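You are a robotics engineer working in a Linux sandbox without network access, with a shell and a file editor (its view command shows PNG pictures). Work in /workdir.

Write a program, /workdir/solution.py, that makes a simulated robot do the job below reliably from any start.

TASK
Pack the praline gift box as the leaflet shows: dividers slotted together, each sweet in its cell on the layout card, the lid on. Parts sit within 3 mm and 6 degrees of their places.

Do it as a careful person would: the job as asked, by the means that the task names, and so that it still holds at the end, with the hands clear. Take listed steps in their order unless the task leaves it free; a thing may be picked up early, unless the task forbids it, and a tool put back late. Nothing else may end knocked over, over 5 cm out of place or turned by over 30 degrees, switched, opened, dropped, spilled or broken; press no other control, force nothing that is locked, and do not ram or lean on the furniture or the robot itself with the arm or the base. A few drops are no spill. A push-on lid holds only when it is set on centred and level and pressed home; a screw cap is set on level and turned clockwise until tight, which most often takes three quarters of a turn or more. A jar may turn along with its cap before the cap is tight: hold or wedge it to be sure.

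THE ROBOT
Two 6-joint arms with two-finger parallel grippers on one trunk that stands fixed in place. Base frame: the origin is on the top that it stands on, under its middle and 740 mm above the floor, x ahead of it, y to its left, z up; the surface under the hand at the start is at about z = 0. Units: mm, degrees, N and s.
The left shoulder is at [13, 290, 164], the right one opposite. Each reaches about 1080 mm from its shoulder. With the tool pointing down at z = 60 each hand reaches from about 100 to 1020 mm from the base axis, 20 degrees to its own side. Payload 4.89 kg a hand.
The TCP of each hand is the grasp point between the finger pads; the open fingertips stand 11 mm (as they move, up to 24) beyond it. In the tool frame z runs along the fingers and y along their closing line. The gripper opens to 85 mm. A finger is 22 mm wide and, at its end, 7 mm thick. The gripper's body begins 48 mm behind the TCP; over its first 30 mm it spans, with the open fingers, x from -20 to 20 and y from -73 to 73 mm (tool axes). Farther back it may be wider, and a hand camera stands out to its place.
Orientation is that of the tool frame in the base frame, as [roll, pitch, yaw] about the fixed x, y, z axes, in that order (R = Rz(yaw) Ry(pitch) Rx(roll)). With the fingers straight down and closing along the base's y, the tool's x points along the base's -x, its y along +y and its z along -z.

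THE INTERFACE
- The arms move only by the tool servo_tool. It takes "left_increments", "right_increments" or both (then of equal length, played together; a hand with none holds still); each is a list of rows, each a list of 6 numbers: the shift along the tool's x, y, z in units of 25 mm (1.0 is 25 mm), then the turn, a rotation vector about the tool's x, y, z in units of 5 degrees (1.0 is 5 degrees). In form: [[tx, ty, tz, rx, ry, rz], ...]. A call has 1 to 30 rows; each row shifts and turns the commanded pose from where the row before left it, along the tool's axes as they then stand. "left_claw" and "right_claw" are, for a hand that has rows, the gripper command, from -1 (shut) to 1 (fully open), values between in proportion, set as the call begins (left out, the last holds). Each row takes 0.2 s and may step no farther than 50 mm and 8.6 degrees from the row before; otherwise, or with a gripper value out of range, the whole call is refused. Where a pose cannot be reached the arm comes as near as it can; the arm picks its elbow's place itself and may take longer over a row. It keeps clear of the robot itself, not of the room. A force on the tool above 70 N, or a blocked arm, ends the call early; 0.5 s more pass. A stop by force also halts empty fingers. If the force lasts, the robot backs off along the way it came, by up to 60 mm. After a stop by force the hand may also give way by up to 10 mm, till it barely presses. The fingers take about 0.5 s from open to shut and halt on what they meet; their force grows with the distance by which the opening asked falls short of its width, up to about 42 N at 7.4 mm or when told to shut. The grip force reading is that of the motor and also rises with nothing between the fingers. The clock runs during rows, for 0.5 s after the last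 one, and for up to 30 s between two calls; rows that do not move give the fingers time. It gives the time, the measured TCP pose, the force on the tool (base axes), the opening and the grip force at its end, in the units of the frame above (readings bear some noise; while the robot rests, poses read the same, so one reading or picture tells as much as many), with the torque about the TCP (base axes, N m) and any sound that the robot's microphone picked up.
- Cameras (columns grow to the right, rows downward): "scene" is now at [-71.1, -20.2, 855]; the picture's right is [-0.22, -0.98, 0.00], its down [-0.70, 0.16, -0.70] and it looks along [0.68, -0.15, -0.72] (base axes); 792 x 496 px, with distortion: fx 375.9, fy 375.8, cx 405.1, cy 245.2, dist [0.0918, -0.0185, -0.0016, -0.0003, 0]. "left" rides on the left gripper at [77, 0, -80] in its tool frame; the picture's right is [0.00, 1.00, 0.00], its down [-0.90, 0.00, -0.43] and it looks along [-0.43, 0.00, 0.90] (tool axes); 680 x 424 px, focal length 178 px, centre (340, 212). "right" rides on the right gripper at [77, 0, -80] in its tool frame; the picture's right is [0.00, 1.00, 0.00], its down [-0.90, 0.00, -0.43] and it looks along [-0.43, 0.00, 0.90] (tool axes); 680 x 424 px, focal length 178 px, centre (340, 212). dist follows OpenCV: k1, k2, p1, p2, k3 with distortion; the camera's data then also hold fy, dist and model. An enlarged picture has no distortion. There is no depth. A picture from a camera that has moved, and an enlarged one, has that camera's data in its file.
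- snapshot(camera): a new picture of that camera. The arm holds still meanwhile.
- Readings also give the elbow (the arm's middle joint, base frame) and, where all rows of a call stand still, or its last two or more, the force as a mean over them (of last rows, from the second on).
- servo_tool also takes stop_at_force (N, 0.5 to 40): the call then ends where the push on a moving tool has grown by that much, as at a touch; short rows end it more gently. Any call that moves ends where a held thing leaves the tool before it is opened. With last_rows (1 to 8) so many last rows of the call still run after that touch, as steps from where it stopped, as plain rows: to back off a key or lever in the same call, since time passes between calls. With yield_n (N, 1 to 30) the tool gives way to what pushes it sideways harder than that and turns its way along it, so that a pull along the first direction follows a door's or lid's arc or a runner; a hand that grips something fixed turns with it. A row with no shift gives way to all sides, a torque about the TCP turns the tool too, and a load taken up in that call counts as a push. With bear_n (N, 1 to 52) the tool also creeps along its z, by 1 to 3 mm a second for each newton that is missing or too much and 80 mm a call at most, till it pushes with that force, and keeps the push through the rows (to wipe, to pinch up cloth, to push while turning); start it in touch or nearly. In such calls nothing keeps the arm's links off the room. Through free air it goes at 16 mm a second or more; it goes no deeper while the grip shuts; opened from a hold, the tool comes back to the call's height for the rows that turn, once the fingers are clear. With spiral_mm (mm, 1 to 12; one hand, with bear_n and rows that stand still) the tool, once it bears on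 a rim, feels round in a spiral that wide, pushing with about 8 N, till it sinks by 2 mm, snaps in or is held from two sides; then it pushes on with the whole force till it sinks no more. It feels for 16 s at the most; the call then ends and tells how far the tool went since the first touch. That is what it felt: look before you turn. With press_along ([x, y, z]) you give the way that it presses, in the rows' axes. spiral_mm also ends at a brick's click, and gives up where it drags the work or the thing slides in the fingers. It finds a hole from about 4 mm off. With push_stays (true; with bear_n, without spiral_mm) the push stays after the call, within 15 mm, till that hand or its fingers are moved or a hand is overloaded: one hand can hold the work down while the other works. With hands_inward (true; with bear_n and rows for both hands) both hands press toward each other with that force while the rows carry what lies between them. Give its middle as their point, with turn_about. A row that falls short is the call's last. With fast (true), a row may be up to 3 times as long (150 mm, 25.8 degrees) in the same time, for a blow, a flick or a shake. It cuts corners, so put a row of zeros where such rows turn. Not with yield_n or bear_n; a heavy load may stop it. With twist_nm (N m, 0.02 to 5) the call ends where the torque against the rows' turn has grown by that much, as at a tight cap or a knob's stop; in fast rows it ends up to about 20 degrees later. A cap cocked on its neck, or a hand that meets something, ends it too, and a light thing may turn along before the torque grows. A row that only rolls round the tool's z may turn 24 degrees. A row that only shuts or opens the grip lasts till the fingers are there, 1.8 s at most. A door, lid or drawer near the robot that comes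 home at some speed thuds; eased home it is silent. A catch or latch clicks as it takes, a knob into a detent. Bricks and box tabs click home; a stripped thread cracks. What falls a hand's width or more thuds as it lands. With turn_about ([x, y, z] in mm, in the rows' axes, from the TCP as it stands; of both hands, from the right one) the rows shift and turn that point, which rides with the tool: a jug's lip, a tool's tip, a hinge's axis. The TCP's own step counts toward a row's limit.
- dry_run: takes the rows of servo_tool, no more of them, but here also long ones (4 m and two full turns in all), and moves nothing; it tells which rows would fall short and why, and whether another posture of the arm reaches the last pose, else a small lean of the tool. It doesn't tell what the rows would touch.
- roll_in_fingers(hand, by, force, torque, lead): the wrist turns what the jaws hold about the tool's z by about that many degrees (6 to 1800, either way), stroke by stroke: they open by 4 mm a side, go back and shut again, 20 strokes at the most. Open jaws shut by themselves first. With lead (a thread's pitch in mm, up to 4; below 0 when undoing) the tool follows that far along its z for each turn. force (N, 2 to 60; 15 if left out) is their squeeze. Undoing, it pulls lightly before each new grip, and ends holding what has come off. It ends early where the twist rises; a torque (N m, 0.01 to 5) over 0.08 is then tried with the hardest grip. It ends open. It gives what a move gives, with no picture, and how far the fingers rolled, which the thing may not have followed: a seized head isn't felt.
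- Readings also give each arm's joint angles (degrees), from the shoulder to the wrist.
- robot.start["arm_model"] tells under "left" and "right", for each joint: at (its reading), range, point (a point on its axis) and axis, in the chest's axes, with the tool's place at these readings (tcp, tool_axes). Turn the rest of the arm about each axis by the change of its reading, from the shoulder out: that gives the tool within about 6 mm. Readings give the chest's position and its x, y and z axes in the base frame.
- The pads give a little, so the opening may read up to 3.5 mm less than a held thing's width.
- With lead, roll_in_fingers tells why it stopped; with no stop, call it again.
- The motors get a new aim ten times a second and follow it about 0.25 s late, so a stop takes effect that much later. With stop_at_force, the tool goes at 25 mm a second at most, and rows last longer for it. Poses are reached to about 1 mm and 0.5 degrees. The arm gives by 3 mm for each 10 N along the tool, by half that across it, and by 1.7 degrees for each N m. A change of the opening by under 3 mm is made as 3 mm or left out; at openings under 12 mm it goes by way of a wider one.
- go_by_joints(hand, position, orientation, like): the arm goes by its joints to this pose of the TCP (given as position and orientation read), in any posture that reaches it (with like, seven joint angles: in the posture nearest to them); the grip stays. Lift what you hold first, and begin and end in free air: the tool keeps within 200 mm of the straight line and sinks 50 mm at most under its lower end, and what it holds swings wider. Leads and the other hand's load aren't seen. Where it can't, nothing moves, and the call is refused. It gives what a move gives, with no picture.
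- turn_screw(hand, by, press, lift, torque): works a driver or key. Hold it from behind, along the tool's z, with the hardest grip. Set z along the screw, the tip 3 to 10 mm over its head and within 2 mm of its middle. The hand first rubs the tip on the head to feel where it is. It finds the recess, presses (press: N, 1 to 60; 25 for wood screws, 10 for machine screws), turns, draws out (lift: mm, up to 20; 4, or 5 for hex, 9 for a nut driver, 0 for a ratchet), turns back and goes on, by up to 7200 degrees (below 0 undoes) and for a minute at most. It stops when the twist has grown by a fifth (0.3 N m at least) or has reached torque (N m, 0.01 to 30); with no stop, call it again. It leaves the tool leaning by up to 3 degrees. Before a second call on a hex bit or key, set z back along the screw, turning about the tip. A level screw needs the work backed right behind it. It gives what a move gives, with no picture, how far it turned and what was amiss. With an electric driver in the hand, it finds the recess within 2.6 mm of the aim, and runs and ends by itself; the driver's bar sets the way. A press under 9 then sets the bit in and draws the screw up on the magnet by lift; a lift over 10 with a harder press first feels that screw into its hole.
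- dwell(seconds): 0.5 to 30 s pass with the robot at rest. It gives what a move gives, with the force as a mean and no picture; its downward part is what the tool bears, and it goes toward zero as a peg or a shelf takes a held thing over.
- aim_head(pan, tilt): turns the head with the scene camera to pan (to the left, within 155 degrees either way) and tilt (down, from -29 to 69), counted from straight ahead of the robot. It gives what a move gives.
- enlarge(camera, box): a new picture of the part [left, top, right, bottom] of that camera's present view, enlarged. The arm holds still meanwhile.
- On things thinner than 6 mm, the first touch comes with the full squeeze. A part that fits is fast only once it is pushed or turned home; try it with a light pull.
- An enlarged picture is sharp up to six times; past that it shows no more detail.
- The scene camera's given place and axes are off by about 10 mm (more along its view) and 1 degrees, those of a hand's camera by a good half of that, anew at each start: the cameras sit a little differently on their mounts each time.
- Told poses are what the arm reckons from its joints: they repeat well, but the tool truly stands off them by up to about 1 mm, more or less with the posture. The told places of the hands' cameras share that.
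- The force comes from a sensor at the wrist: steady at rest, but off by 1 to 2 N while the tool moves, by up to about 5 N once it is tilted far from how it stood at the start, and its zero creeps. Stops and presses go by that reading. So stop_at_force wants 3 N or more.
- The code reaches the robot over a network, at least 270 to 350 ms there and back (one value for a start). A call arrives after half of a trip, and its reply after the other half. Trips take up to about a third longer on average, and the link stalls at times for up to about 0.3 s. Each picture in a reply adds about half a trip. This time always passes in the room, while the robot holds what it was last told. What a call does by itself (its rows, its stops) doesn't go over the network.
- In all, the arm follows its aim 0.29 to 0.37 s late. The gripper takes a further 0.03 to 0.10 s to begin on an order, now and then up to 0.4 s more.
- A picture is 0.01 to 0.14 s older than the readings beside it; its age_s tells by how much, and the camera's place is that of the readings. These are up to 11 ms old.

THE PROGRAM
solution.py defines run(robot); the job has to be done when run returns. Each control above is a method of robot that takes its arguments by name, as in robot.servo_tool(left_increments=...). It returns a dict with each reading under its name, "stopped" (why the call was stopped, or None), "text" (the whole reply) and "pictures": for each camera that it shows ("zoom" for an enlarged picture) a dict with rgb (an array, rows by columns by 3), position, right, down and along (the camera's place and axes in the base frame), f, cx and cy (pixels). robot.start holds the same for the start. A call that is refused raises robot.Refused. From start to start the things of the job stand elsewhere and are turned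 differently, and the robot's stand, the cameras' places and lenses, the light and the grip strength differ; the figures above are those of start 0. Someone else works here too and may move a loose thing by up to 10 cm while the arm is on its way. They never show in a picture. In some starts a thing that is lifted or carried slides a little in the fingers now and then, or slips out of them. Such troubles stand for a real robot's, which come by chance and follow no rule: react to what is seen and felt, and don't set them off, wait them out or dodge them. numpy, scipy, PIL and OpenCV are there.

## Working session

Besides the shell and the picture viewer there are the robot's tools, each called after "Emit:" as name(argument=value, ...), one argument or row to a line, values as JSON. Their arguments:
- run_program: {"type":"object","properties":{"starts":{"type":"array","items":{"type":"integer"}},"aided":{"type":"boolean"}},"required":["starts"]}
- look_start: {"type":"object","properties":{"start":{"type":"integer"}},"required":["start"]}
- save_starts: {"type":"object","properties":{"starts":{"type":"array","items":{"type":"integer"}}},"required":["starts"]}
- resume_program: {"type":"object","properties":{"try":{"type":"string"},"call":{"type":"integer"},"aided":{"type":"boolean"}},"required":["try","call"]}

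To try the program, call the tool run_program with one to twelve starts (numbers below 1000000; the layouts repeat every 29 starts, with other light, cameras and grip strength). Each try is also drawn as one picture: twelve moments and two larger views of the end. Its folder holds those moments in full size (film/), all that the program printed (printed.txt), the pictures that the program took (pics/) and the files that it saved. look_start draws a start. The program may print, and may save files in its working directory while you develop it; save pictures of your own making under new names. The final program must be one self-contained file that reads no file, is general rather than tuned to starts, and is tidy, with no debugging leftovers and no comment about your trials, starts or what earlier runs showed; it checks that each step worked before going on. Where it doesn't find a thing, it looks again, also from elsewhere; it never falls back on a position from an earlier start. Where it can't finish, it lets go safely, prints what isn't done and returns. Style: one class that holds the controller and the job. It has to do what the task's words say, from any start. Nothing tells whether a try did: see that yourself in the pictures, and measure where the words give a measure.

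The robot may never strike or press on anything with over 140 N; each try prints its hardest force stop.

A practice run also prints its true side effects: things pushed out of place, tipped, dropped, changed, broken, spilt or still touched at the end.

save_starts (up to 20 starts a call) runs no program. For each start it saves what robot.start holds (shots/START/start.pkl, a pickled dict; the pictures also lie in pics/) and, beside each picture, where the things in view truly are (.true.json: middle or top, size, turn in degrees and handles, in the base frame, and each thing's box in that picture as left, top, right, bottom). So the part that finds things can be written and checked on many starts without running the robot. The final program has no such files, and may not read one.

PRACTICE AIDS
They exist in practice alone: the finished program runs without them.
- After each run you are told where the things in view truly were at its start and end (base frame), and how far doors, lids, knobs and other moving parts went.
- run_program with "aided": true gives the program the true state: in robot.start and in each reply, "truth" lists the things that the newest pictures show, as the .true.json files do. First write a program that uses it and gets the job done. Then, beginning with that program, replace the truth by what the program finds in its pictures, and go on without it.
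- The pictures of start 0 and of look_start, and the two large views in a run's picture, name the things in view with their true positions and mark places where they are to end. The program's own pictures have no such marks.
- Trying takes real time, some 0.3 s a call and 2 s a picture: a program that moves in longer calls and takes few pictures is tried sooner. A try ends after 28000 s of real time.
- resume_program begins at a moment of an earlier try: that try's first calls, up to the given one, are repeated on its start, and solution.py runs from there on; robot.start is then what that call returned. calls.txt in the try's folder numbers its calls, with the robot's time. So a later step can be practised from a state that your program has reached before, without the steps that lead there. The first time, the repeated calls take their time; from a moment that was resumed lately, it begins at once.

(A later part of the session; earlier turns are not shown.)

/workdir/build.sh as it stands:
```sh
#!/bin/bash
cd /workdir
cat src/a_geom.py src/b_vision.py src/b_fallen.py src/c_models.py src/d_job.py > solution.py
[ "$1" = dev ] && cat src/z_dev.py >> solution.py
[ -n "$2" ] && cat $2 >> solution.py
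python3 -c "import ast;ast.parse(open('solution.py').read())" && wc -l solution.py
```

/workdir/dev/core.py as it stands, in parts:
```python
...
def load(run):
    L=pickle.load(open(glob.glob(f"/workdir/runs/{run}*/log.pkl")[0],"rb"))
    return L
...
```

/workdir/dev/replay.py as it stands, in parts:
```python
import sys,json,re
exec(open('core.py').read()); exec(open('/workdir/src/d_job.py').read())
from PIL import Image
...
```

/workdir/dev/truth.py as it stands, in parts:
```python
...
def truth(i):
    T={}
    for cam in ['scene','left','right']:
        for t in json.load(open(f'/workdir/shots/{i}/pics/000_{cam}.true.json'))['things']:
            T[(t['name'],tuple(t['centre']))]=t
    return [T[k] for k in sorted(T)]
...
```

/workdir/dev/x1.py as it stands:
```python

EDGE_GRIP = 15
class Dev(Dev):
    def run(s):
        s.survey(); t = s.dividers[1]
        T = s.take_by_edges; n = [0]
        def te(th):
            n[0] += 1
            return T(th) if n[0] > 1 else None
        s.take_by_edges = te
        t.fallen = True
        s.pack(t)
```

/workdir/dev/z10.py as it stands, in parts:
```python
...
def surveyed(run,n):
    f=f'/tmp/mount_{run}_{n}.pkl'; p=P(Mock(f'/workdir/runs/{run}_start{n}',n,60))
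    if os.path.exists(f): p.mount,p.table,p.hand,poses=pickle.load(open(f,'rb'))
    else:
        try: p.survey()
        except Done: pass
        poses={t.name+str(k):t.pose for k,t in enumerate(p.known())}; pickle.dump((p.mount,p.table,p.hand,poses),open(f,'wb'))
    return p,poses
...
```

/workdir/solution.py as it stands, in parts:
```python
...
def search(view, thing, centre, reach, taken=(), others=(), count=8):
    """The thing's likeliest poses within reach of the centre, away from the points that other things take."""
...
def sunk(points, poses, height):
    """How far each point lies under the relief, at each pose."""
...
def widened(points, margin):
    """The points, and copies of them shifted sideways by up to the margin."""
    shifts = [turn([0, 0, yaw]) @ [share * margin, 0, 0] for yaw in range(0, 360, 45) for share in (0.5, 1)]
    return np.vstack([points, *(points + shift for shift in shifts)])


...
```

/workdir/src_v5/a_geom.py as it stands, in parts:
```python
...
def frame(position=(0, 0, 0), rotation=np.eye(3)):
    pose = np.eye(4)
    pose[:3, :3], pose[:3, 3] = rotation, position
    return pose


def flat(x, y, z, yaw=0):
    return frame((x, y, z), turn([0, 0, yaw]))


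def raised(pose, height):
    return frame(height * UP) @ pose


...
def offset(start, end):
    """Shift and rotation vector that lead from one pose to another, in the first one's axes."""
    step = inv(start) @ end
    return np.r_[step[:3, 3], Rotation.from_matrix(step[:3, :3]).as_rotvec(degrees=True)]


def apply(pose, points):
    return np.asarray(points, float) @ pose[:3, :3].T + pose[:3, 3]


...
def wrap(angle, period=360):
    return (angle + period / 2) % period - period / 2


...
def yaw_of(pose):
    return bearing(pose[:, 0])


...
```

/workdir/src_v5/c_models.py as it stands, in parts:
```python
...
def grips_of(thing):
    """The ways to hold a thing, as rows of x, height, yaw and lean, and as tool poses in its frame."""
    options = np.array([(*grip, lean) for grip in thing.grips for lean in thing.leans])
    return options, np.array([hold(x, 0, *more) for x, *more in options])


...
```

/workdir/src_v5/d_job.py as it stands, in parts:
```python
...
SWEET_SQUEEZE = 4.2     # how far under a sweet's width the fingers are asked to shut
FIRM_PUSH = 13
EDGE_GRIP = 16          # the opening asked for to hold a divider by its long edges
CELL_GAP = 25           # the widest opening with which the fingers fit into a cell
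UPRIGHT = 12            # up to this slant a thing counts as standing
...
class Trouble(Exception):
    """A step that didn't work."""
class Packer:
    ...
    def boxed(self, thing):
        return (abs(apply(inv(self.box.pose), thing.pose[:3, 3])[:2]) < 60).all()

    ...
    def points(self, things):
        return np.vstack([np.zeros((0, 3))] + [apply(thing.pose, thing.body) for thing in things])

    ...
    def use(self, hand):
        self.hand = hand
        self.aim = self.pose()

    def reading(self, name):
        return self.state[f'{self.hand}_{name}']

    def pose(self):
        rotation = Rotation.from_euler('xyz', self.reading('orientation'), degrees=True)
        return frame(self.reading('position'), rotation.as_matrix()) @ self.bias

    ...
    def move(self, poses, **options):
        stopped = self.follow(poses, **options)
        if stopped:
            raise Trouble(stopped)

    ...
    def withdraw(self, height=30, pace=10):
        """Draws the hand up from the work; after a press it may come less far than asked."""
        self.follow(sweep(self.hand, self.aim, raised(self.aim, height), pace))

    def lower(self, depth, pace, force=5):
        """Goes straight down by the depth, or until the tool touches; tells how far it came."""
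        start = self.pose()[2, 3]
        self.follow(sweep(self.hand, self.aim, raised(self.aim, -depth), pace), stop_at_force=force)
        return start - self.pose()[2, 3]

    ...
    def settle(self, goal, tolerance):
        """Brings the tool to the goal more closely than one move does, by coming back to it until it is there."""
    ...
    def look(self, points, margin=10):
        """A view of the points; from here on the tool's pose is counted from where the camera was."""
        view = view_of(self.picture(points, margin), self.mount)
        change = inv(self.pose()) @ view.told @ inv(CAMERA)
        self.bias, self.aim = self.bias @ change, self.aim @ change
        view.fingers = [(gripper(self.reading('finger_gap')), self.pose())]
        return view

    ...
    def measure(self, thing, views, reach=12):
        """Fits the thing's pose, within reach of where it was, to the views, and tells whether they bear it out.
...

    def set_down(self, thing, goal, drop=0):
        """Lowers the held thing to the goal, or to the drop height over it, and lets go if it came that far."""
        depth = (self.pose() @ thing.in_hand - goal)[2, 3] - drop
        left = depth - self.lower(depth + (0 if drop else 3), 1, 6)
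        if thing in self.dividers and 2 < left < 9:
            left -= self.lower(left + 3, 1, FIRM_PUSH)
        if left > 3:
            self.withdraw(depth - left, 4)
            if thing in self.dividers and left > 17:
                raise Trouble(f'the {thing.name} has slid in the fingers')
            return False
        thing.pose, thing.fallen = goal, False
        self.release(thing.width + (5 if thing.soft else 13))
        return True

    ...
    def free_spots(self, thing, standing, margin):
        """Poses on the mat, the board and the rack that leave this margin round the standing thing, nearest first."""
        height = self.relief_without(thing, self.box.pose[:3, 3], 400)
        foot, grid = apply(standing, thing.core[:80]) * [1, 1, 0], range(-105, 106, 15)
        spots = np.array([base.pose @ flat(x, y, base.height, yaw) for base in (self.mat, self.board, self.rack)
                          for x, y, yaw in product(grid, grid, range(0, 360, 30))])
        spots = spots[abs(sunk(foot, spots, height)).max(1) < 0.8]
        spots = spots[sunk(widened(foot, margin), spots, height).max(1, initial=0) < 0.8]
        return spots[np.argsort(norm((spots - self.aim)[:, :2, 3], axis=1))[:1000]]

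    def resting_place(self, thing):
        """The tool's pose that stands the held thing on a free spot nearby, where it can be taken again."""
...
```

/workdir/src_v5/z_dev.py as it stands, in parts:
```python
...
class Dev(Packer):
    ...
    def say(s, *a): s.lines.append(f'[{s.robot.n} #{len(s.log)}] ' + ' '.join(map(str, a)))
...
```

```bash
cd /workdir/dev; python3 - <<'E'
import pickle,numpy as np
o=pickle.load(open('/tmp/z21_0.pkl','rb'))+pickle.load(open('/tmp/z21_1.pkl','rb'))
import collections
for name in ('long divider','short divider'):
  for lo,hi in ((-30,-5),(-5,5),(5,40)):
    r=[x for x in o if x[2]==name and lo<x[3]<=hi]
    if r: 
        L=np.array([x[-1] for x in r]); print(name,lo,hi,len(r),'stuck',(L>3).sum(), np.sort(L).round(1).tolist())
E
cd ..; grep -h -A3 "set_down" runs/0{69,71,72,73}_*/trace.txt | grep -B2 -A2 -E "lower (9|1[0-2]|[5-8])\.[0-9] " | head -150
```

```text
long divider -5 5 116 stuck 7 [-0.8, -0.8, -0.8, -0.7, -0.6, -0.6, -0.5, -0.5, -0.5, -0.5, -0.5, -0.4, -0.4, -0.4, -0.4, -0.4, -0.4, -0.3, -0.3, -0.3, -0.3, -0.3, -0.3, -0.2, -0.2, -0.2, -0.2, -0.2, -0.2, -0.2, -0.2, -0.2, -0.2, -0.2, -0.1, -0.1, -0.1, -0.1, -0.1, 0.0, 0.0, 0.0, 0.0, 0.0, 0.0, 0.0, 0.0, 0.0, 0.1, 0.1, 0.1, 0.1, 0.1, 0.1, 0.1, 0.1, 0.2, 0.2, 0.2, 0.2, 0.3, 0.3, 0.3, 0.3, 0.3, 0.3, 0.3, 0.3, 0.4, 0.4, 0.4, 0.4, 0.4, 0.4, 0.4, 0.4, 0.4, 0.4, 0.4, 0.4, 0.5, 0.5, 0.5, 0.5, 0.5, 0.5, 0.5, 0.5, 0.5, 0.5, 0.6, 0.6, 0.6, 0.6, 0.6, 0.6, 0.7, 0.7, 0.7, 0.7, 0.7, 0.8, 0.8, 0.9, 1.0, 1.0, 1.0, 1.0, 2.5, 3.2, 3.5, 11.0, 11.8, 11.8, 12.4, 15.4]
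short divider -30 -5 65 stuck 29 [-1.1, -0.7, -0.7, -0.5, -0.4, -0.3, -0.3, -0.2, -0.1, -0.1, -0.1, -0.1, 0.0, 0.0, 0.1, 0.1, 0.1, 0.1, 0.1, 0.2, 0.3, 0.3, 0.3, 0.4, 0.4, 0.5, 0.6, 0.7, 0.7, 0.7, 0.8, 0.8, 0.8, 0.9, 1.1, 1.7, 5.7, 5.8, 6.0, 6.1, 6.1, 6.2, 6.3, 6.4, 6.5, 6.5, 6.6, 6.6, 6.7, 6.7, 6.7, 6.8, 6.9, 6.9, 6.9, 7.0, 7.0, 7.0, 7.2, 7.3, 7.6, 7.6, 7.7, 7.7, 13.7]
short divider 5 40 80 stuck 30 [-0.9, -0.5, -0.5, -0.4, -0.3, -0.3, -0.3, -0.2, -0.2, -0.2, 0.0, 0.0, 0.0, 0.0, 0.0, 0.0, 0.0, 0.1, 0.1, 0.1, 0.1, 0.2, 0.2, 0.2, 0.2, 0.3, 0.3, 0.3, 0.3, 0.3, 0.4, 0.4, 0.4, 0.5, 0.5, 0.5, 0.5, 0.5, 0.7, 0.7, 0.7, 0.7, 0.9, 0.9, 0.9, 1.0, 1.1, 1.3, 1.5, 1.9, 3.3, 3.8, 4.4, 5.2, 5.9, 5.9, 6.0, 6.0, 6.1, 6.1, 6.1, 6.3, 6.4, 6.4, 6.5, 6.6, 6.7, 6.8, 6.9, 7.0, 7.1, 7.2, 7.2, 7.4, 7.4, 8.4, 9.2, 11.3, 12.1, 13.6]
[145 #65] set_down off [ 0.4 -0.5 23.6 -0.1 -0.2 -0. ]
[146 #65] lower 26.6 -> 19.8 [-0.2, -0.1, 0.2]
[147 #65] lower 6.8 -> 2.8 [-0.9, 0.3, 9.6]
[153 #67] measure box 1 True 0.88 moved [0.1 0.7 0.  0. ] err [ 0.8 -0.8  1.1  0.3] 
--
--
[128 #62] set_down off [-0.3  0.1 22.6  0.   0.2 -0.3]
[129 #62] lower 25.6 -> 15.9 [-0.5, 0.2, 1.8]
[130 #62] lower 9.7 -> 0.5 [-0.5, -0.1, 2.0]
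[133 #63] measure box 1 True 0.98 moved [ 0.1 -0.5  0.   0. ] err [ 0.4  0.5 -1.4  0.4] 
--
[139 #64] set_down off [-0.4  0.1 23.2  0.2  0.  -0.1]
[140 #64] lower 26.2 -> 15.5 [-0.4, -0.1, 2.0]
[141 #64] lower 10.7 -> 0.4 [0.1, -0.1, 1.9]
[144 #65] measure box 1 True 0.98 moved [ 0.1 -0.3  0.   0. ] err [ 0.5  0.5 -1.4  0.4] 
--
[144 #65] set_down off [ 0.3  0.1 22.5  0.1  0.1 -0.1]
[145 #65] lower 25.5 -> 15.6 [0.0, -0.3, 1.8]
[146 #65] lower 9.9 -> 6.7 [-3.2, -0.5, 8.7]
[152 #67] measure box 1 True 0.98 moved [ 0.  -0.   0.  -0.1] err [ 0.5  0.5 -1.4  0.4] 
--
[164 #71] set_down off [-0.6 -0.4 23.1 -0.   0.1 -0.1]
[165 #71] lower 26.1 -> 16.1 [-0.3, -0.1, 1.6]
[166 #71] lower 10.0 -> 0.1 [-0.3, -0.1, 2.7]
[169 #72] measure box 1 True 0.99 moved [ 0.2 -0.3  0.  -0.1] err [ 0.5  0.4 -1.4  0.4] 
--
--
[127 #59] set_down off [-0.1 -0.5 22.7 -0.4 -0.   0. ]
[128 #59] lower 25.7 -> 16.8 [-0.2, -0.5, 1.3]
[129 #59] lower 8.9 -> 5.0 [0.1, -0.7, 10.1]
[135 #61] measure box 1 True 0.82 moved [ 0.4 -0.1  0.   0.1] err [ 0.1 -0.2  0.6  0.3] 
--
[154 #67] set_down off [ 0.3 -0.1 23.4  0.   0.1  0.1]
[155 #67] lower 26.4 -> 16.1 [0.4, 0.3, 0.8]
[156 #67] lower 10.3 -> 0.1 [0.0, 0.2, 1.3]
[159 #68] measure box 1 True 0.80 moved [ 0.4  0.2  0.  -0. ] err [ 0.1 -0.8  0.6  0.4] 
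--
--
[139 #70] set_down off [-0.5  0.2 23.2 -0.1  0.1  0.2]
[140 #70] lower 26.2 -> 16.2 [0.7, -0.9, 1.3]
[141 #70] lower 10.0 -> 0.1 [0.0, -0.4, 2.0]
[144 #71] measure box 1 True 0.98 moved [ 0.4 -0.2  0.   0.1] err [-0.3  0.8 -0.2  0.2] 
--
[146 #72] set_down off [-0.1  0.2 22.7 -0.1  0.1  0.1]
[147 #72] lower 25.7 -> 15.5 [0.8, -0.3, 1.2]
[148 #72] lower 10.2 -> 0.2 [0.1, -0.1, 1.9]
[151 #73] measure box 1 True 0.98 moved [-0.1 -0.5  0.  -0. ] err [-0.6  0.5 -0.2  0.2] 
--
[153 #74] set_down off [-0.4  0.4 22.2 -0.1  0.1  0.1]
[154 #74] lower 25.2 -> 14.6 [-0.8, 0.2, 1.6]
[155 #74] lower 10.6 -> 0.3 [0.0, 0.2, 1.3]
[156 #74] LET GO <run_path>.Trouble: the short divider did not go all the way down
--
[185 #84] set_down off [-0.1  0.1 23.   0.   0.1  0.2]
[186 #84] lower 26.0 -> 16.9 [-0.1, -0.1, 0.3]
[187 #84] lower 9.1 -> 6.2 [-0.9, -0.2, 6.3]
[193 #86] measure box 1 True 0.90 moved [-0.5 -0.4  0.   0. ] err [-1.   0.2 -0.2  0.2] 
--
--
[116 #57] set_down off [-0.6 -0.2 22.3  0.   0.2 -0.1]
[117 #57] lower 25.3 -> 14.9 [-0.2, -0.1, 1.4]
[118 #57] lower 10.4 -> 5.1 [-0.9, 0.5, 13.0]
[124 #59] measure box 1 True 0.81 moved [ 0.4 -0.2  0.   0.1] err [ 1.6 -0.3  0.8  0.1] 
--
[158 #71] set_down off [ 0.3 -0.3 22.8 -0.1 -0.2  0.1]
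[159 #71] lower 25.8 -> 16.1 [-0.9, -0.3, 0.3]
[160 #71] lower 9.7 -> 6.2 [-0.9, 0.3, 8.0]
[166 #73] measure box 1 True 0.79 moved [ 0.   0.7  0.  -0.1] err [ 1.2 -0.2  0.8  0. ] 
--
[183 #78] set_down off [ 0.  -0.  22.9  0.2 -0.4  0.2]
[184 #78] lower 25.9 -> 16.7 [-0.6, -0.5, -0.1]
[185 #78] lower 9.2 -> 6.3 [-1.9, 0.8, 8.1]
[191 #80] measure box 1 True 0.82 moved [-0.   0.3  0.  -0. ] err [ 1.  -0.3  0.8 -0.1] 
--
--
[120 #58] set_down off [ 0.1  0.2 23.  -0.  -0.1  0.1]
[121 #58] lower 26.0 -> 16.3 [-0.4, -0.7, 1.5]
[122 #58] lower 9.7 -> 6.5 [-2.3, 0.8, 8.9]
[128 #60] measure box 1 True 0.93 moved [-0.2  0.6  0.  -0. ] err [-1.  -0.8  0.4  0.5] 
--
--
[122 #58] set_down off [-0.2 -0.  22.6 -0.1  0.  -0.1]
[123 #58] lower 25.6 -> 15.4 [1.0, 0.0, 2.1]
[124 #58] lower 10.2 -> 0.2 [0.0, 0.2, 2.6]
[127 #59] measure box 1 True 0.99 moved [-0.2 -0.4  0.   0. ] err [0.1 0.3 1.  0.1] 
--
[127 #59] set_down off [ 0.2 -0.  22.2 -0.3 -0.4 -0.1]
[128 #59] lower 25.2 -> 15.8 [1.0, -0.2, 2.5]
[129 #59] lower 9.4 -> 0.3 [0.4, 0.5, 2.8]
[132 #60] measure box 1 True 0.99 moved [-0.1 -0.2  0.   0. ] err [-0.6  0.9  1.   0.1] 
--
[135 #61] set_down off [-0.2  0.4 22.8  0.2 -0.  -0. ]
[136 #61] lower 25.8 -> 15.7 [0.2, 0.5, 2.5]
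[137 #61] lower 10.1 -> 0.2 [-0.4, 0.3, 2.6]
[138 #61] LET GO <run_path>.Trouble: the short divider did not go all the way down
--
--
[199 #79] set_down off [-0.4 -0.3 22.8 -0.2 -0.2 -0. ]
[200 #79] lower 25.8 -> 15.8 [0.1, 0.0, 2.0]
[201 #79] lower 10.0 -> 0.3 [0.2, 0.4, 2.1]
[204 #80] measure box 1 True 0.99 moved [-0.  -0.3  0.  -0. ] err [0.1 1.  1.  0.1] 
--
--
[136 #63] set_down off [-0.   0.1 22.6 -0.1  0.1  0.1]
[137 #63] lower 25.6 -> 16.8 [-0.2, 0.3, 2.2]
[138 #63] lower 8.8 -> 0.4 [0.2, 0.4, 2.5]
[141 #64] measure box 1 True 0.79 moved [-0.1 -0.1  0.  -0. ] err [ 0.9  0.3 -1.1 -0.4] 
--
--
[124 #60] set_down off [-0.3  0.1 22.8 -0.2 -0.1 -0.2]
[125 #60] lower 25.8 -> 16.7 [-0.8, -0.4, 2.3]
[126 #60] lower 9.1 -> 5.7 [-3.4, 0.3, 10.2]
[132 #62] measure box 1 True 0.93 moved [ 0.   0.1  0.  -0.1] err [-0.2 -0.7  0.5 -0.6] 
--
--
[102 #51] set_down off [ 0.1 -0.1 23.   0.2 -0.2  0.1]
[103 #51] lower 26.0 -> 19.8 [0.1, 0.2, 0.8]
[104 #51] lower 6.2 -> 0.0 [0.3, 0.0, 1.5]
[107 #52] measure box 1 True 0.88 moved [-0.2  0.1  0.   0. ] err [-0.3 -0.9  0.5  0.2] 
--
--
[111 #53] lower 26.0 -> 19.5 [0.2, -0.4, 1.2]
[112 #53] SHORT [-0.  0. -6. -0. -0.  0.] [-9.1, 39.7, 0.0, 82.1, 121.5, 90.2, -54.0] clock: 240.4 left_position: [776.0, 399.6, 42.7] left_orientation: [-179.9, -0.3, 135.1] left_force: [-0.2, -0.9, 12.5] left_torque: [0.09, 0.12, -0.02] left_finger_gap: 2.1 left_grip_force: 21.7 left_joint angles: [-9.1, 39.7, 0.0, 82.1, 121.5, 90.2, -54.0] left_elbow: [328.9, 455.9, 491.0] right_p
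[112 #53] lower 6.5 -> 0.1 [-0.2, -0.9, 12.5]
--
[146 #64] set_down off [ 0.2  0.1 22.8  0.1 -0.   0. ]
--
[170 #70] set_down off [-0.  -0.  23.2  0.   0.3  0.1]
[171 #70] lower 26.2 -> 19.9 [0.6, 0.0, -0.2]
[172 #70] lower 6.3 -> 2.3 [0.2, 0.0, 7.7]
[178 #72] measure box 1 True 0.95 moved [-0.1 -0.1  0.   0. ] err [-1.  -1.2  0.5  0.1] 
--
--
[132 #59] set_down off [-0.7 -0.  23.2 -0.2  0.2 -0.1]
[133 #59] lower 26.2 -> 16.7 [-1.0, -0.7, 1.2]
[134 #59] lower 9.5 -> -0.0 [-1.6, -0.4, 1.9]
[137 #60] measure box 1 True 0.98 moved [-0.1 -0.   0.   0. ] err [-0.3  0.3 -1.1  0.1] 
--
--
[175 #70] set_down off [-0.3  0.2 22.9 -0.1  0.1 -0. ]
[176 #70] lower 25.9 -> 16.0 [-1.1, -0.4, 1.5]
[177 #70] lower 9.9 -> 1.0 [-1.3, -1.3, -0.5]
[180 #71] measure box 1 True 0.94 moved [ 0.2 -0.2  0.  -0. ] err [-0.6  0.2 -1.1  0.2] 
--
--
[128 #65] set_down off [ 0.1  0.2 22.9 -0.1  0.2 -0.1]
[129 #65] lower 25.9 -> 17.0 [0.1, 0.4, 1.2]
[130 #65] lower 8.9 -> 6.4 [-1.3, 0.7, 7.4]
[136 #67] measure box 1 True 0.93 moved [-0.8  0.2  0.  -0.1] err [0.4 0.1 0.3 0.3] 
--
```

```bash
cd /workdir; cat dev/res251.py > dev/x1.py; cat >> dev/x1.py <<'E'


class Dev(Dev):
    def rel(s, th):
        s.look(s.points([s.box])); b = s.truth['gift box'][0]; B = inv(flat(*b['centre'][:2], 0, b['yaw'])); o = []
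        for n in ('long divider', 'short divider'):
            for t in s.truth[n]: o.append(f"{n[0]} {apply(B, np.array(t['centre'], float)).round(1)} y{wrap(t['yaw'] - b['yaw'], 90):.1f} t{t['tilt']}")
        return f"box {b['centre'][:2]} " + ' | '.join(o)
    def place(s, th):
        s.measure(s.box, [s.look(s.points([s.box]))], 3); print(s.rel(th))
        for dx, dy in ((0, 0), (1, 0), (-1, 0), (0, .7), (0, -.7), (2, 0), (-2, 0), (0, 0)):
            s.measure(s.box, [s.look(s.points([s.box]))], 3)
            goal = s.goal(th); tool = raised(goal @ frame((dx, dy, 0)), 23) @ inv(th.in_hand)
            s.settle(tool, (.3, .3, 1.2, 9, 9, .3)); off = offset(goal, s.pose() @ th.in_hand)
            depth = off[2]; left = depth - s.lower(depth - 2, 1, 6); l1 = left; f1 = s.reading('force')
            if 3.5 < left < 9: left -= s.lower(left - 2, 1, FIRM_PUSH)
            print('TRY', dx, dy, off.round(1), 'left', round(l1, 1), round(left, 1), f1, s.reading('force'), s.reading('torque')); print('   ', s.rel(th))
            s.withdraw(depth - left, 4)
        s.held = None; raise SystemExit
E
./build.sh dev dev/x1.py
```

```text
2121 solution.py
```

Emit:
resume_program(
  try="076_start251",
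  call=191,
  aided=true,
)

```text
start 251: the program ran to its end; ended at 488 s after 64 calls; force stops 0; side effects: pb cross1 is still touched; picture: runs/077_start251/film.png
truly, at the start (base frame, mm): gift box middle [741.0, 401.0, 11.0], turned 135.0 degrees; long divider middle [879.0, 221.0, 15.0], turned 135.0 degrees; short divider middle [941.0, 283.0, 15.0], turned 135.0 degrees; long divider middle [848.0, 190.0, 15.0], turned 135.0 degrees; short divider middle [910.0, 252.0, 15.0], turned 135.0 degrees; dark praline middle [555.0, 523.0, 16.0], turned 140.0 degrees; white praline middle [606.0, 501.0, 15.0], turned 130.0 degrees; raspberry praline middle [507.0, 538.0, 16.0], turned 137.0 degrees; pistachio praline middle [523.0, 584.0, 15.0], turned 135.0 degrees; foiled praline middle [576.0, 470.0, 16.0], turned 129.0 degrees; blueberry praline middle [582.0, 561.0, 15.0], turned 129.0 degrees; marzipan bar middle [622.0, 584.0, 15.0], turned 139.0 degrees; ribboned lid middle [1043.0, 105.0, 26.0], turned 111.0 degrees; layout card middle [657.0, 91.0, 89.0], turned 134.0 degrees; praline leaflet middle [442.0, 361.0, 133.0], turned 132.0 degrees
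truly, at the end (base frame, mm): gift box middle [742.0, 402.0, 11.0], turned 135.0 degrees; long divider middle [729.0, 389.0, 16.0], turned 135.0 degrees; short divider middle [747.0, 377.0, 16.0], turned -135.0 degrees; long divider middle [759.0, 418.0, 16.0], turned 135.0 degrees; short divider middle [717.0, 407.0, 36.0], turned -135.0 degrees; dark praline middle [555.0, 523.0, 16.0], turned 140.0 degrees; white praline middle [606.0, 501.0, 15.0], turned 130.0 degrees; raspberry praline middle [507.0, 538.0, 16.0], turned 137.0 degrees; pistachio praline middle [523.0, 584.0, 15.0], turned 135.0 degrees; foiled praline middle [576.0, 470.0, 16.0], turned 129.0 degrees; blueberry praline middle [582.0, 561.0, 15.0], turned 129.0 degrees; marzipan bar middle [622.0, 584.0, 15.0], turned 139.0 degrees; ribboned lid middle [1043.0, 105.0, 26.0], turned 111.0 degrees; praline leaflet middle [442.0, 361.0, 133.0], turned 132.0 degrees; layout card middle [657.0, 91.0, 89.0], turned 134.0 degrees; stamp body middle [530.0, -601.0, 37.0], turned -45.0 degrees
box [741.0, 401.0] l [ 0.7 17.7 16. ] y0.0 t0 | l [  0. -24.  16.] y0.0 t1 | s [-20.5  13.4  16. ] y0.0 t0 | s [21.2 12.7 39. ] y0.0 t0
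TRY 0 0 [ 0.1 -0.1 23.1  0.   0.   0. ] left 7.5 5.8 [-0.4, -0.3, 2.2] [-2.0, -0.6, 9.1] [0.17, -0.11, 0.01]
    box [741.0, 401.0] l [ 0. 17. 16.] y0.0 t0 | l [ -0.7 -24.7  16. ] y0.0 t0 | s [-21.2  12.7  16. ] y0.0 t0 | s [20.5 12.  23. ] y0.0 t3
TRY 1 0 [ 1.1 -0.1 22.6 -0.2 -0.3  0. ] left 1.7 1.7 [-0.2, -0.1, 1.0] [-0.2, -0.1, 1.0] [0.02, -0.02, -0.01]
    box [741.0, 401.0] l [ 0.  18.4 16. ] y0.0 t4 | l [ -0.7 -24.7  16. ] y0.0 t1 | s [-21.2  12.7  16. ] y0.0 t0 | s [21.2 12.7 20. ] y0.0 t2
TRY -1 0 [-0.8  0.3 22.5  0.1  0.1 -0.1] left 7.9 6.5 [-0.4, -0.8, 2.3] [-2.4, -1.2, 11.6] [0.14, -0.12, 0.0]
    box [742.0, 402.0] l [ 0.  18.4 15. ] y0.0 t0 | l [ -0.7 -23.3  16. ] y0.0 t0 | s [-21.2  14.1  16. ] y0.0 t0 | s [20.5 12.  26. ] y0.0 t5
TRY 0 0.7 [ 0.1  0.3 22.9 -0.1 -0.1  0. ] left 4.9 4.5 [-0.4, -0.1, 1.8] [-1.9, -0.6, 7.2] [0.08, -0.05, 0.02]
    box [742.0, 402.0] l [-0.7 17.7 16. ] y0.0 t0 | l [ -0.7 -23.3  16. ] y0.0 t0 | s [-21.2  14.1  16. ] y0.0 t0 | s [20.5 13.4 24. ] y0.0 t4
TRY 0 -0.7 [ 0.1 -0.8 22.8  0.   0.1  0. ] left 4.9 4.5 [-0.4, -0.1, 2.2] [-2.0, -0.6, 7.4] [0.07, -0.04, 0.0]
    box [742.0, 402.0] l [ 0. 17. 16.] y0.0 t0 | l [  0. -24.  16.] y0.0 t0 | s [-21.9  13.4  16. ] y0.0 t0 | s [21.2 12.7 24. ] y0.0 t5
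TRY 2 0 [ 2.3 -0.1 23.  -0.2 -0.2 -0. ] left 2.3 2.3 [-0.2, -0.1, 0.9] [-0.2, -0.1, 0.9] [0.0, -0.04, -0.01]
    box [741.0, 401.0] l [ 0. 17. 16.] y0.0 t1 | l [  0. -24.  16.] y0.0 t0 | s [-21.2  12.7  16. ] y0.0 t0 | s [20.5 13.4 21. ] y-1.0 t4
TRY -2 0 [-2.   0.1 22.5  0.3  0.1 -0.1] left 7.1 6.3 [-0.2, 0.2, 1.9] [-0.9, -0.9, 10.9] [0.12, -0.09, -0.04]
    box [742.0, 401.0] l [ 0.7 17.7 15. ] y0.0 t1 | l [  0. -24.  16.] y0.0 t0 | s [-20.5  13.4  16. ] y0.0 t0 | s [21.2  9.9 26. ] y0.0 t5
TRY 0 0 [ 0.1 -0.1 22.   0.  -0.3 -0. ] left 6.8 6.3 [0.0, -0.1, 2.6] [-2.0, -0.5, 11.8] [0.14, -0.07, 0.01]
    box [742.0, 402.0] l [-0.7 19.1 15. ] y0.0 t5 | l [ -0.7 -23.3  16. ] y0.0 t0 | s [-21.2  14.1  16. ] y0.0 t0 | s [20.5 13.4 26. ] y0.0 t5
VERDICT 12 worst 422.9 mm (ribboned lid), 24 deg (ribboned lid)
calls 63 pics 19 cpu 3 wall 222 MB 143
```

```bash
cd /workdir; cp final_v5.py solution.py
cd dev; cat > z23.py <<'E'
from off import *
import re
runs=[d.split('/')[-2] for d in sorted(glob.glob('/workdir/runs/0[5-7]*/log.pkl'))]
runs=[r for r in runs if int(r[:3]) in (52,53,54,69,71,72,73) and r!='052_start111']
out=[]
for run in runs:
    L=pickle.load(open(f'/workdir/runs/{run}/log.pkl','rb')); tr=open(f'/workdir/runs/{run}/trace.txt').read().split('\n')
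    for k,l in enumerate(L[:-1]):
        if l['tag']!='align' or 'divider' not in l['cur'] or not l['truth']: continue
        lows=[re.search(r'lower ([\d.]+) -> ([\d.-]+)',t) for t in tr if f' #{k+1}] lower' in t]
        if not lows or not any(f' #{k+1}] set_down' in t for t in tr): continue
        T=l['truth']; b=[t for t in T if t['name']=='gift box']
        c=[t for t in T if t['name']==l['cur'] and 30<t['centre'][2]<50]
        if not b or not c: continue
        B=inv(flat(*b[0]['centre'][:2],0,b[0]['yaw'])); u=apply(B,np.array(c[0]['centre'],float))
        left=float(lows[0][1])-3-float(lows[0][2]); left2=left-(float(lows[1][2]) if len(lows)>1 else 0)
        along,across=(u[1]-13.5,u[0]-21*np.sign(u[0])) if 'short' in l['cur'] else (u[0],u[1]-(18 if u[1]>0 else -24))
        out.append((run,l['cur'],along,across,c[0]['tilt'],inv(l['held'])[0,3],left,left2))
pickle.dump(out,open('/tmp/z23.pkl','wb'))
for name in ('short divider','long divider'):
    r=np.array([o[2:] for o in out if o[1]==name],float); print(name,len(r),'mean along',r[:,0].mean().round(2),'sd',r[:,0].std().round(2),'across',r[:,1].mean().round(2),r[:,1].std().round(2))
    for lo,hi in ((-9,-1.2),(-1.2,-.7),(-.7,-.25),(-.25,.25),(.25,.7),(.7,1.2),(1.2,9)):
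        q=r[(r[:,0]>lo)&(r[:,0]<=hi)]; print(lo,hi,len(q),'notch stop',((q[:,4]>3)&(q[:,4]<9)).sum(),'still after firm',((q[:,5]>3)&(q[:,4]<9)).sum(),'high stop',(q[:,4]>=9).sum())
E
python3 z23.py
```

```text
short divider 145 mean along -0.04 sd 0.66 across -0.03 0.58
-9 -1.2 6 notch stop 6 still after firm 3 high stop 0
-1.2 -0.7 19 notch stop 7 still after firm 5 high stop 0
-0.7 -0.25 28 notch stop 10 still after firm 7 high stop 1
-0.25 0.25 37 notch stop 11 still after firm 5 high stop 1
0.25 0.7 37 notch stop 12 still after firm 3 high stop 3
0.7 1.2 14 notch stop 6 still after firm 3 high stop 0
1.2 9 4 notch stop 2 still after firm 1 high stop 0
long divider 116 mean along 0.01 sd 0.57 across 0.07 0.47
-9 -1.2 4 notch stop 0 still after firm 0 high stop 1
-1.2 -0.7 9 notch stop 0 still after firm 0 high stop 1
-0.7 -0.25 22 notch stop 0 still after firm 0 high stop 0
-0.25 0.25 47 notch stop 0 still after firm 0 high stop 1
0.25 0.7 20 notch stop 0 still after firm 0 high stop 0
0.7 1.2 13 notch stop 1 still after firm 1 high stop 2
1.2 9 1 notch stop 1 still after firm 1 high stop 0
```

```bash
cd /workdir; grep -n "def widened" -A8 src/*.py; grep -n "def sunk" -A8 src/*.py; grep -n "def relief" -A28 src/*.py
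python3 - <<'E'
f='/workdir/src/d_job.py'; s=open(f).read()
def sub(a,b):
    global s
    assert s.count(a)==1,a
    s=s.replace(a,b)
sub("""FIRM_PUSH = 13
""","""FIRM_PUSH = 13
NUDGES = [(1, 0), (-1, 0), (0.5, 0.7), (0.5, -0.7), (2, 0)]     # along and across a divider that won't go in
""")
sub('''    def set_down(self, thing, goal, drop=0):
        """Lowers the held thing to the goal, or to the drop height over it, and lets go if it came that far."""
        depth = (self.pose() @ thing.in_hand - goal)[2, 3] - drop
        left = depth - self.lower(depth + (0 if drop else 3), 1, 6)
        if thing in self.dividers and 2 < left < 9:
            left -= self.lower(left + 3, 1, FIRM_PUSH)
        if left > 3:
''','''    def height_over(self, goal):
        return (self.pose() @ self.held.in_hand - goal)[2, 3]

    def work_in(self, goal):
        """Tries a divider that has stopped on a notch or a guide a little to each side, and then pushes it home."""
        for nudge in NUDGES:
            left = self.height_over(goal)
            if not 4 < left < 17:
                break
            tool = raised(goal @ flat(*nudge, 0), left + 5) @ inv(self.held.in_hand)
            self.move([raised(self.aim, 5), tool, tool])
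            self.lower(left + 8, 1, 6)
        if 2 < self.height_over(goal) < 9:
            self.lower(self.height_over(goal) + 3, 1, FIRM_PUSH)

    def set_down(self, thing, goal, drop=0):
        """Lowers the held thing to the goal, or to the drop height over it, and lets go if it came that far."""
        depth = self.height_over(goal) - drop
        self.lower(depth + (0 if drop else 3), 1, 6)
        if thing in self.dividers:
            self.work_in(goal)
        left = self.height_over(goal) - drop
        if left > 3:
''')
sub("""        spots = spots[abs(sunk(foot, spots, height)).max(1) < 0.8]
""","""        spots = spots[abs(sunk(widened(foot, min(margin, 8)), spots, height)).max(1) < 0.8]
""")
open(f,'w').write(s)
E
grep -n "^def flat" -A4 src/a_geom.py
cat > dev/x2.py <<'E'


class Dev(Dev):
    def lower(s, depth, *a):
        d = super().lower(depth, *a); th = s.held
        if th in s.dividers and s.boxed(Bag(pose=s.pose())): s.say('LEFT', a[-1], offset(s.goal(th), s.pose() @ th.in_hand)[:3].round(1), s.reading('torque'))
        return d
    def work_on(s, th):
        if s.truth and th not in s.dividers: raise Trouble('dividers only')
        super().work_on(th)
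E
./build.sh dev dev/x2.py
```

```text
src/b_fallen.py:87:def widened(points, margin):
src/b_fallen.py-88-    """The points, and copies of them shifted sideways by up to the margin."""
src/b_fallen.py-89-    shifts = [turn([0, 0, yaw]) @ [share * margin, 0, 0] for yaw in range(0, 360, 45) for share in (0.5, 1)]
src/b_fallen.py-90-    return np.vstack([points, *(points + shift for shift in shifts)])
src/b_fallen.py-91-
src/b_fallen.py-92-
src/b_fallen.py-93-def about(point, rotations, shifts=0):
src/b_fallen.py-94-    """Poses that turn round the point and then shift."""
src/b_fallen.py-95-    poses = np.tile(np.eye(4), (len(rotations), 1, 1))
src/b_fallen.py:78:def sunk(points, poses, height):
src/b_fallen.py-79-    """How far each point lies under the relief, at each pose."""
src/b_fallen.py-80-    def depths(batch):
src/b_fallen.py-81-        placed = points @ batch[:, :3, :3].transpose(0, 2, 1) + batch[:, None, :3, 3]
src/b_fallen.py-82-        return height(placed) - placed[..., 2]
src/b_fallen.py-83-
src/b_fallen.py-84-    return in_batches(depths, poses, 200000 // len(points))
src/b_fallen.py-85-
src/b_fallen.py-86-
src/b_fallen.py:9:def relief(bodies, centre, reach, table):
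src/b_fallen.py-10-    """A function that tells how high the table and the bodies stand at and right beside given points."""
src/b_fallen.py-11-    axis, eye = np.arange(-reach, reach, 1.), centre + 1e6 * UP
src/b_fallen.py-12-    rays = np.stack(np.meshgrid(axis, axis, -1e6, indexing='ij'), -1).reshape(-1, 3)
src/b_fallen.py-13-    depths = in_batches(lambda batch: cast(eye, batch, bodies, MARBLE).depth, rays, 50000)
src/b_fallen.py-14-    heights = cv2.dilate(np.maximum(eye[2] - 1e6 * depths, table).reshape(len(axis), -1), np.ones((2, 2)))
src/b_fallen.py-15-
src/b_fallen.py-16-    def height(points):
src/b_fallen.py-17-        cells = np.ceil(points[..., :2] - centre[:2] + reach).astype(int).clip(0, len(axis) - 1)
src/b_fallen.py-18-        return heights[cells[..., 0], cells[..., 1]]
src/b_fallen.py-19-
src/b_fallen.py-20-    return height
src/b_fallen.py-21-
src/b_fallen.py-22-
src/b_fallen.py-23-def surface(parts, count=2500):
src/b_fallen.py-24-    """Evenly spread patches of a thing's outside, in random order, with their points, normals, areas and shades."""
src/b_fallen.py-25-    corners = np.vstack([part.points for part in parts])
src/b_fallen.py-26-    low, size = corners.min(0), np.ptp(corners, axis=0)
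src/b_fallen.py-27-    cells = np.ceil(size / np.sqrt(2 * size @ np.roll(size, 1) / count))
src/b_fallen.py-28-    grid = low + (np.array(list(np.ndindex(*cells.astype(int)))) + 0.5) * size / cells
src/b_fallen.py-29-    rows = []
src/b_fallen.py-30-    for k, side in product(range(3), (-1, 1)):
src/b_fallen.py-31-        eye = 1e5 * side * np.eye(3)[k]
src/b_fallen.py-32-        rays = grid[grid[:, k] == grid[0, k]] - eye
src/b_fallen.py-33-        met = cast(eye, rays, [(parts, np.eye(4))], UNKNOWN)
src/b_fallen.py-34-        points, areas = eye + rays * met.depth.clip(0, 2)[:, None], abs(met.normal[:, k]) * size.prod() / size[k]
src/b_fallen.py-35-        rows.append(np.c_[points, met.normal, areas / len(rays), shades(0.9 * met.colour)][met.depth < 2])
src/b_fallen.py-36-    rows = np.random.default_rng(0).permutation(np.vstack(rows)).astype(np.float32)
src/b_fallen.py-37-    return Bag(points=rows[:, :3], normals=rows[:, 3:6], areas=rows[:, 6], shades=rows[:, 7:], middle=low + size / 2)
--
src/d_job.py:73:    def relief_without(self, thing, centre, reach):
src/d_job.py-74-        return relief(self.bodies(thing), centre, reach, self.table)
src/d_job.py-75-
src/d_job.py-76-    def goal(self, thing):
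src/d_job.py-77-        """The thing's place in the box, the way round that takes the least turning."""
src/d_job.py-78-        place = self.box.pose @ thing.place
src/d_job.py-79-        turned = yaw_of(thing.pose) - yaw_of(place)
src/d_job.py-80-        return place @ flat(0, 0, 0, turned - (wrap(turned, thing.symmetry) if thing.symmetry else 0))
src/d_job.py-81-
src/d_job.py-82-    # ------------------------------------------------------------ moving
src/d_job.py-83-
src/d_job.py-84-    def use(self, hand):
src/d_job.py-85-        self.hand = hand
src/d_job.py-86-        self.aim = self.pose()
src/d_job.py-87-
src/d_job.py-88-    def reading(self, name):
src/d_job.py-89-        return self.state[f'{self.hand}_{name}']
src/d_job.py-90-
src/d_job.py-91-    def pose(self):
src/d_job.py-92-        rotation = Rotation.from_euler('xyz', self.reading('orientation'), degrees=True)
src/d_job.py-93-        return frame(self.reading('position'), rotation.as_matrix()) @ self.bias
src/d_job.py-94-
src/d_job.py-95-    def follow(self, poses, gap=None, **options):
src/d_job.py-96-        """Leads the tool through the poses, and tells why it stopped short if it did."""
src/d_job.py-97-        rows = [(offset(a, b) / ROW_UNITS).tolist() for a, b in zip([self.aim, *poses], poses)]
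src/d_job.py-98-        if gap is not None:
src/d_job.py-99-            self.asked_gap = gap
src/d_job.py-100-            options[f'{self.hand}_claw'] = float(np.clip(2 * gap / FULL_GAP - 1, -1, 1))
src/d_job.py-101-        for first in range(0, len(rows), 30):
33:def flat(x, y, z, yaw=0):
34-    return frame((x, y, z), turn([0, 0, yaw]))
35-
36-
37-def raised(pose, height):
2111 solution.py
```

```bash
cd /workdir; grep -n "def in_batches" -A5 src/*.py
python3 - <<'E'
f='/workdir/src/d_job.py'; s=open(f).read()
def sub(a,b):
    global s
    assert s.count(a)==1,a
    s=s.replace(a,b)
sub("""        spots = spots[abs(sunk(widened(foot, min(margin, 8)), spots, height)).max(1) < 0.8]
        spots = spots[sunk(widened(foot, margin), spots, height).max(1, initial=0) < 0.8]
""","""        spots = spots[abs(sunk(foot, spots, height)).max(1) < 0.8]
        spots = spots[sunk(widened(foot, margin), spots, height).max(1, initial=0) < 0.8]
        spots = spots[sunk(widened(foot, margin / 3), spots, height).min(1, initial=0) > -0.8]      # clear of edges
""")
open(f,'w').write(s)
E
./build.sh dev dev/x2.py; cd dev; cat > z24.py <<'E'
from z10 import *
import time
p,poses=surveyed('076',251)
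order=[p.mat,p.board,p.rack,p.box,p.leaflet,p.card,*p.to_pack]
for t in order:
    k=[k for k in poses if k.rstrip('0123456789')==t.name][0]; t.pose=poses.pop(k)
for t in p.dividers[:3]: t.pose=p.box.pose@t.place
p.use(p.hand)
for d in (p.dividers[3],p.pralines[0],p.bar):
    d.in_hand=inv(grips_of(d)[1][2]); p.held=d; p.aim=raised(p.box.pose@flat(21,13.5,4,90),23)@inv(d.in_hand)
    t0=time.time(); print(d.name,[len(p.free_spots(d,np.eye(4),m)) for m in (26,16,4)])
    T=p.resting_place(d); P_=T@d.in_hand; print(' box frame',apply(inv(p.box.pose),P_[:3,3]).round(),'mat frame',apply(inv(p.mat.pose),P_[:3,3]).round(),round(yaw_of(P_)-yaw_of(p.mat.pose)),round(time.time()-t0,1))
    p.held=None
E
python3 z24.py 2>&1 | tail -7
```

```text
src/a_geom.py:64:def in_batches(function, items, size):
src/a_geom.py-65-    """The function's values for all items, worked out for a few at a time to spare memory."""
src/a_geom.py-66-    return np.concatenate([function(batch) for batch in np.array_split(items, len(items) // size + 1)])
src/a_geom.py-67-
src/a_geom.py-68-
src/a_geom.py-69-def wrap(angle, period=360):
2112 solution.py
short divider [354, 404, 750]
 box frame [-100.    8.    6.] mat frame [-90.  -0.   8.] -270 2.3
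raspberry praline [279, 608, 990]
 box frame [-180.   38.   16.] mat frame [-170.   30.   18.] -270 2.2
marzipan bar [37, 102, 232]
 box frame [189. -52.   7.] mat frame [200. -60.   9.] -210 1.6
```

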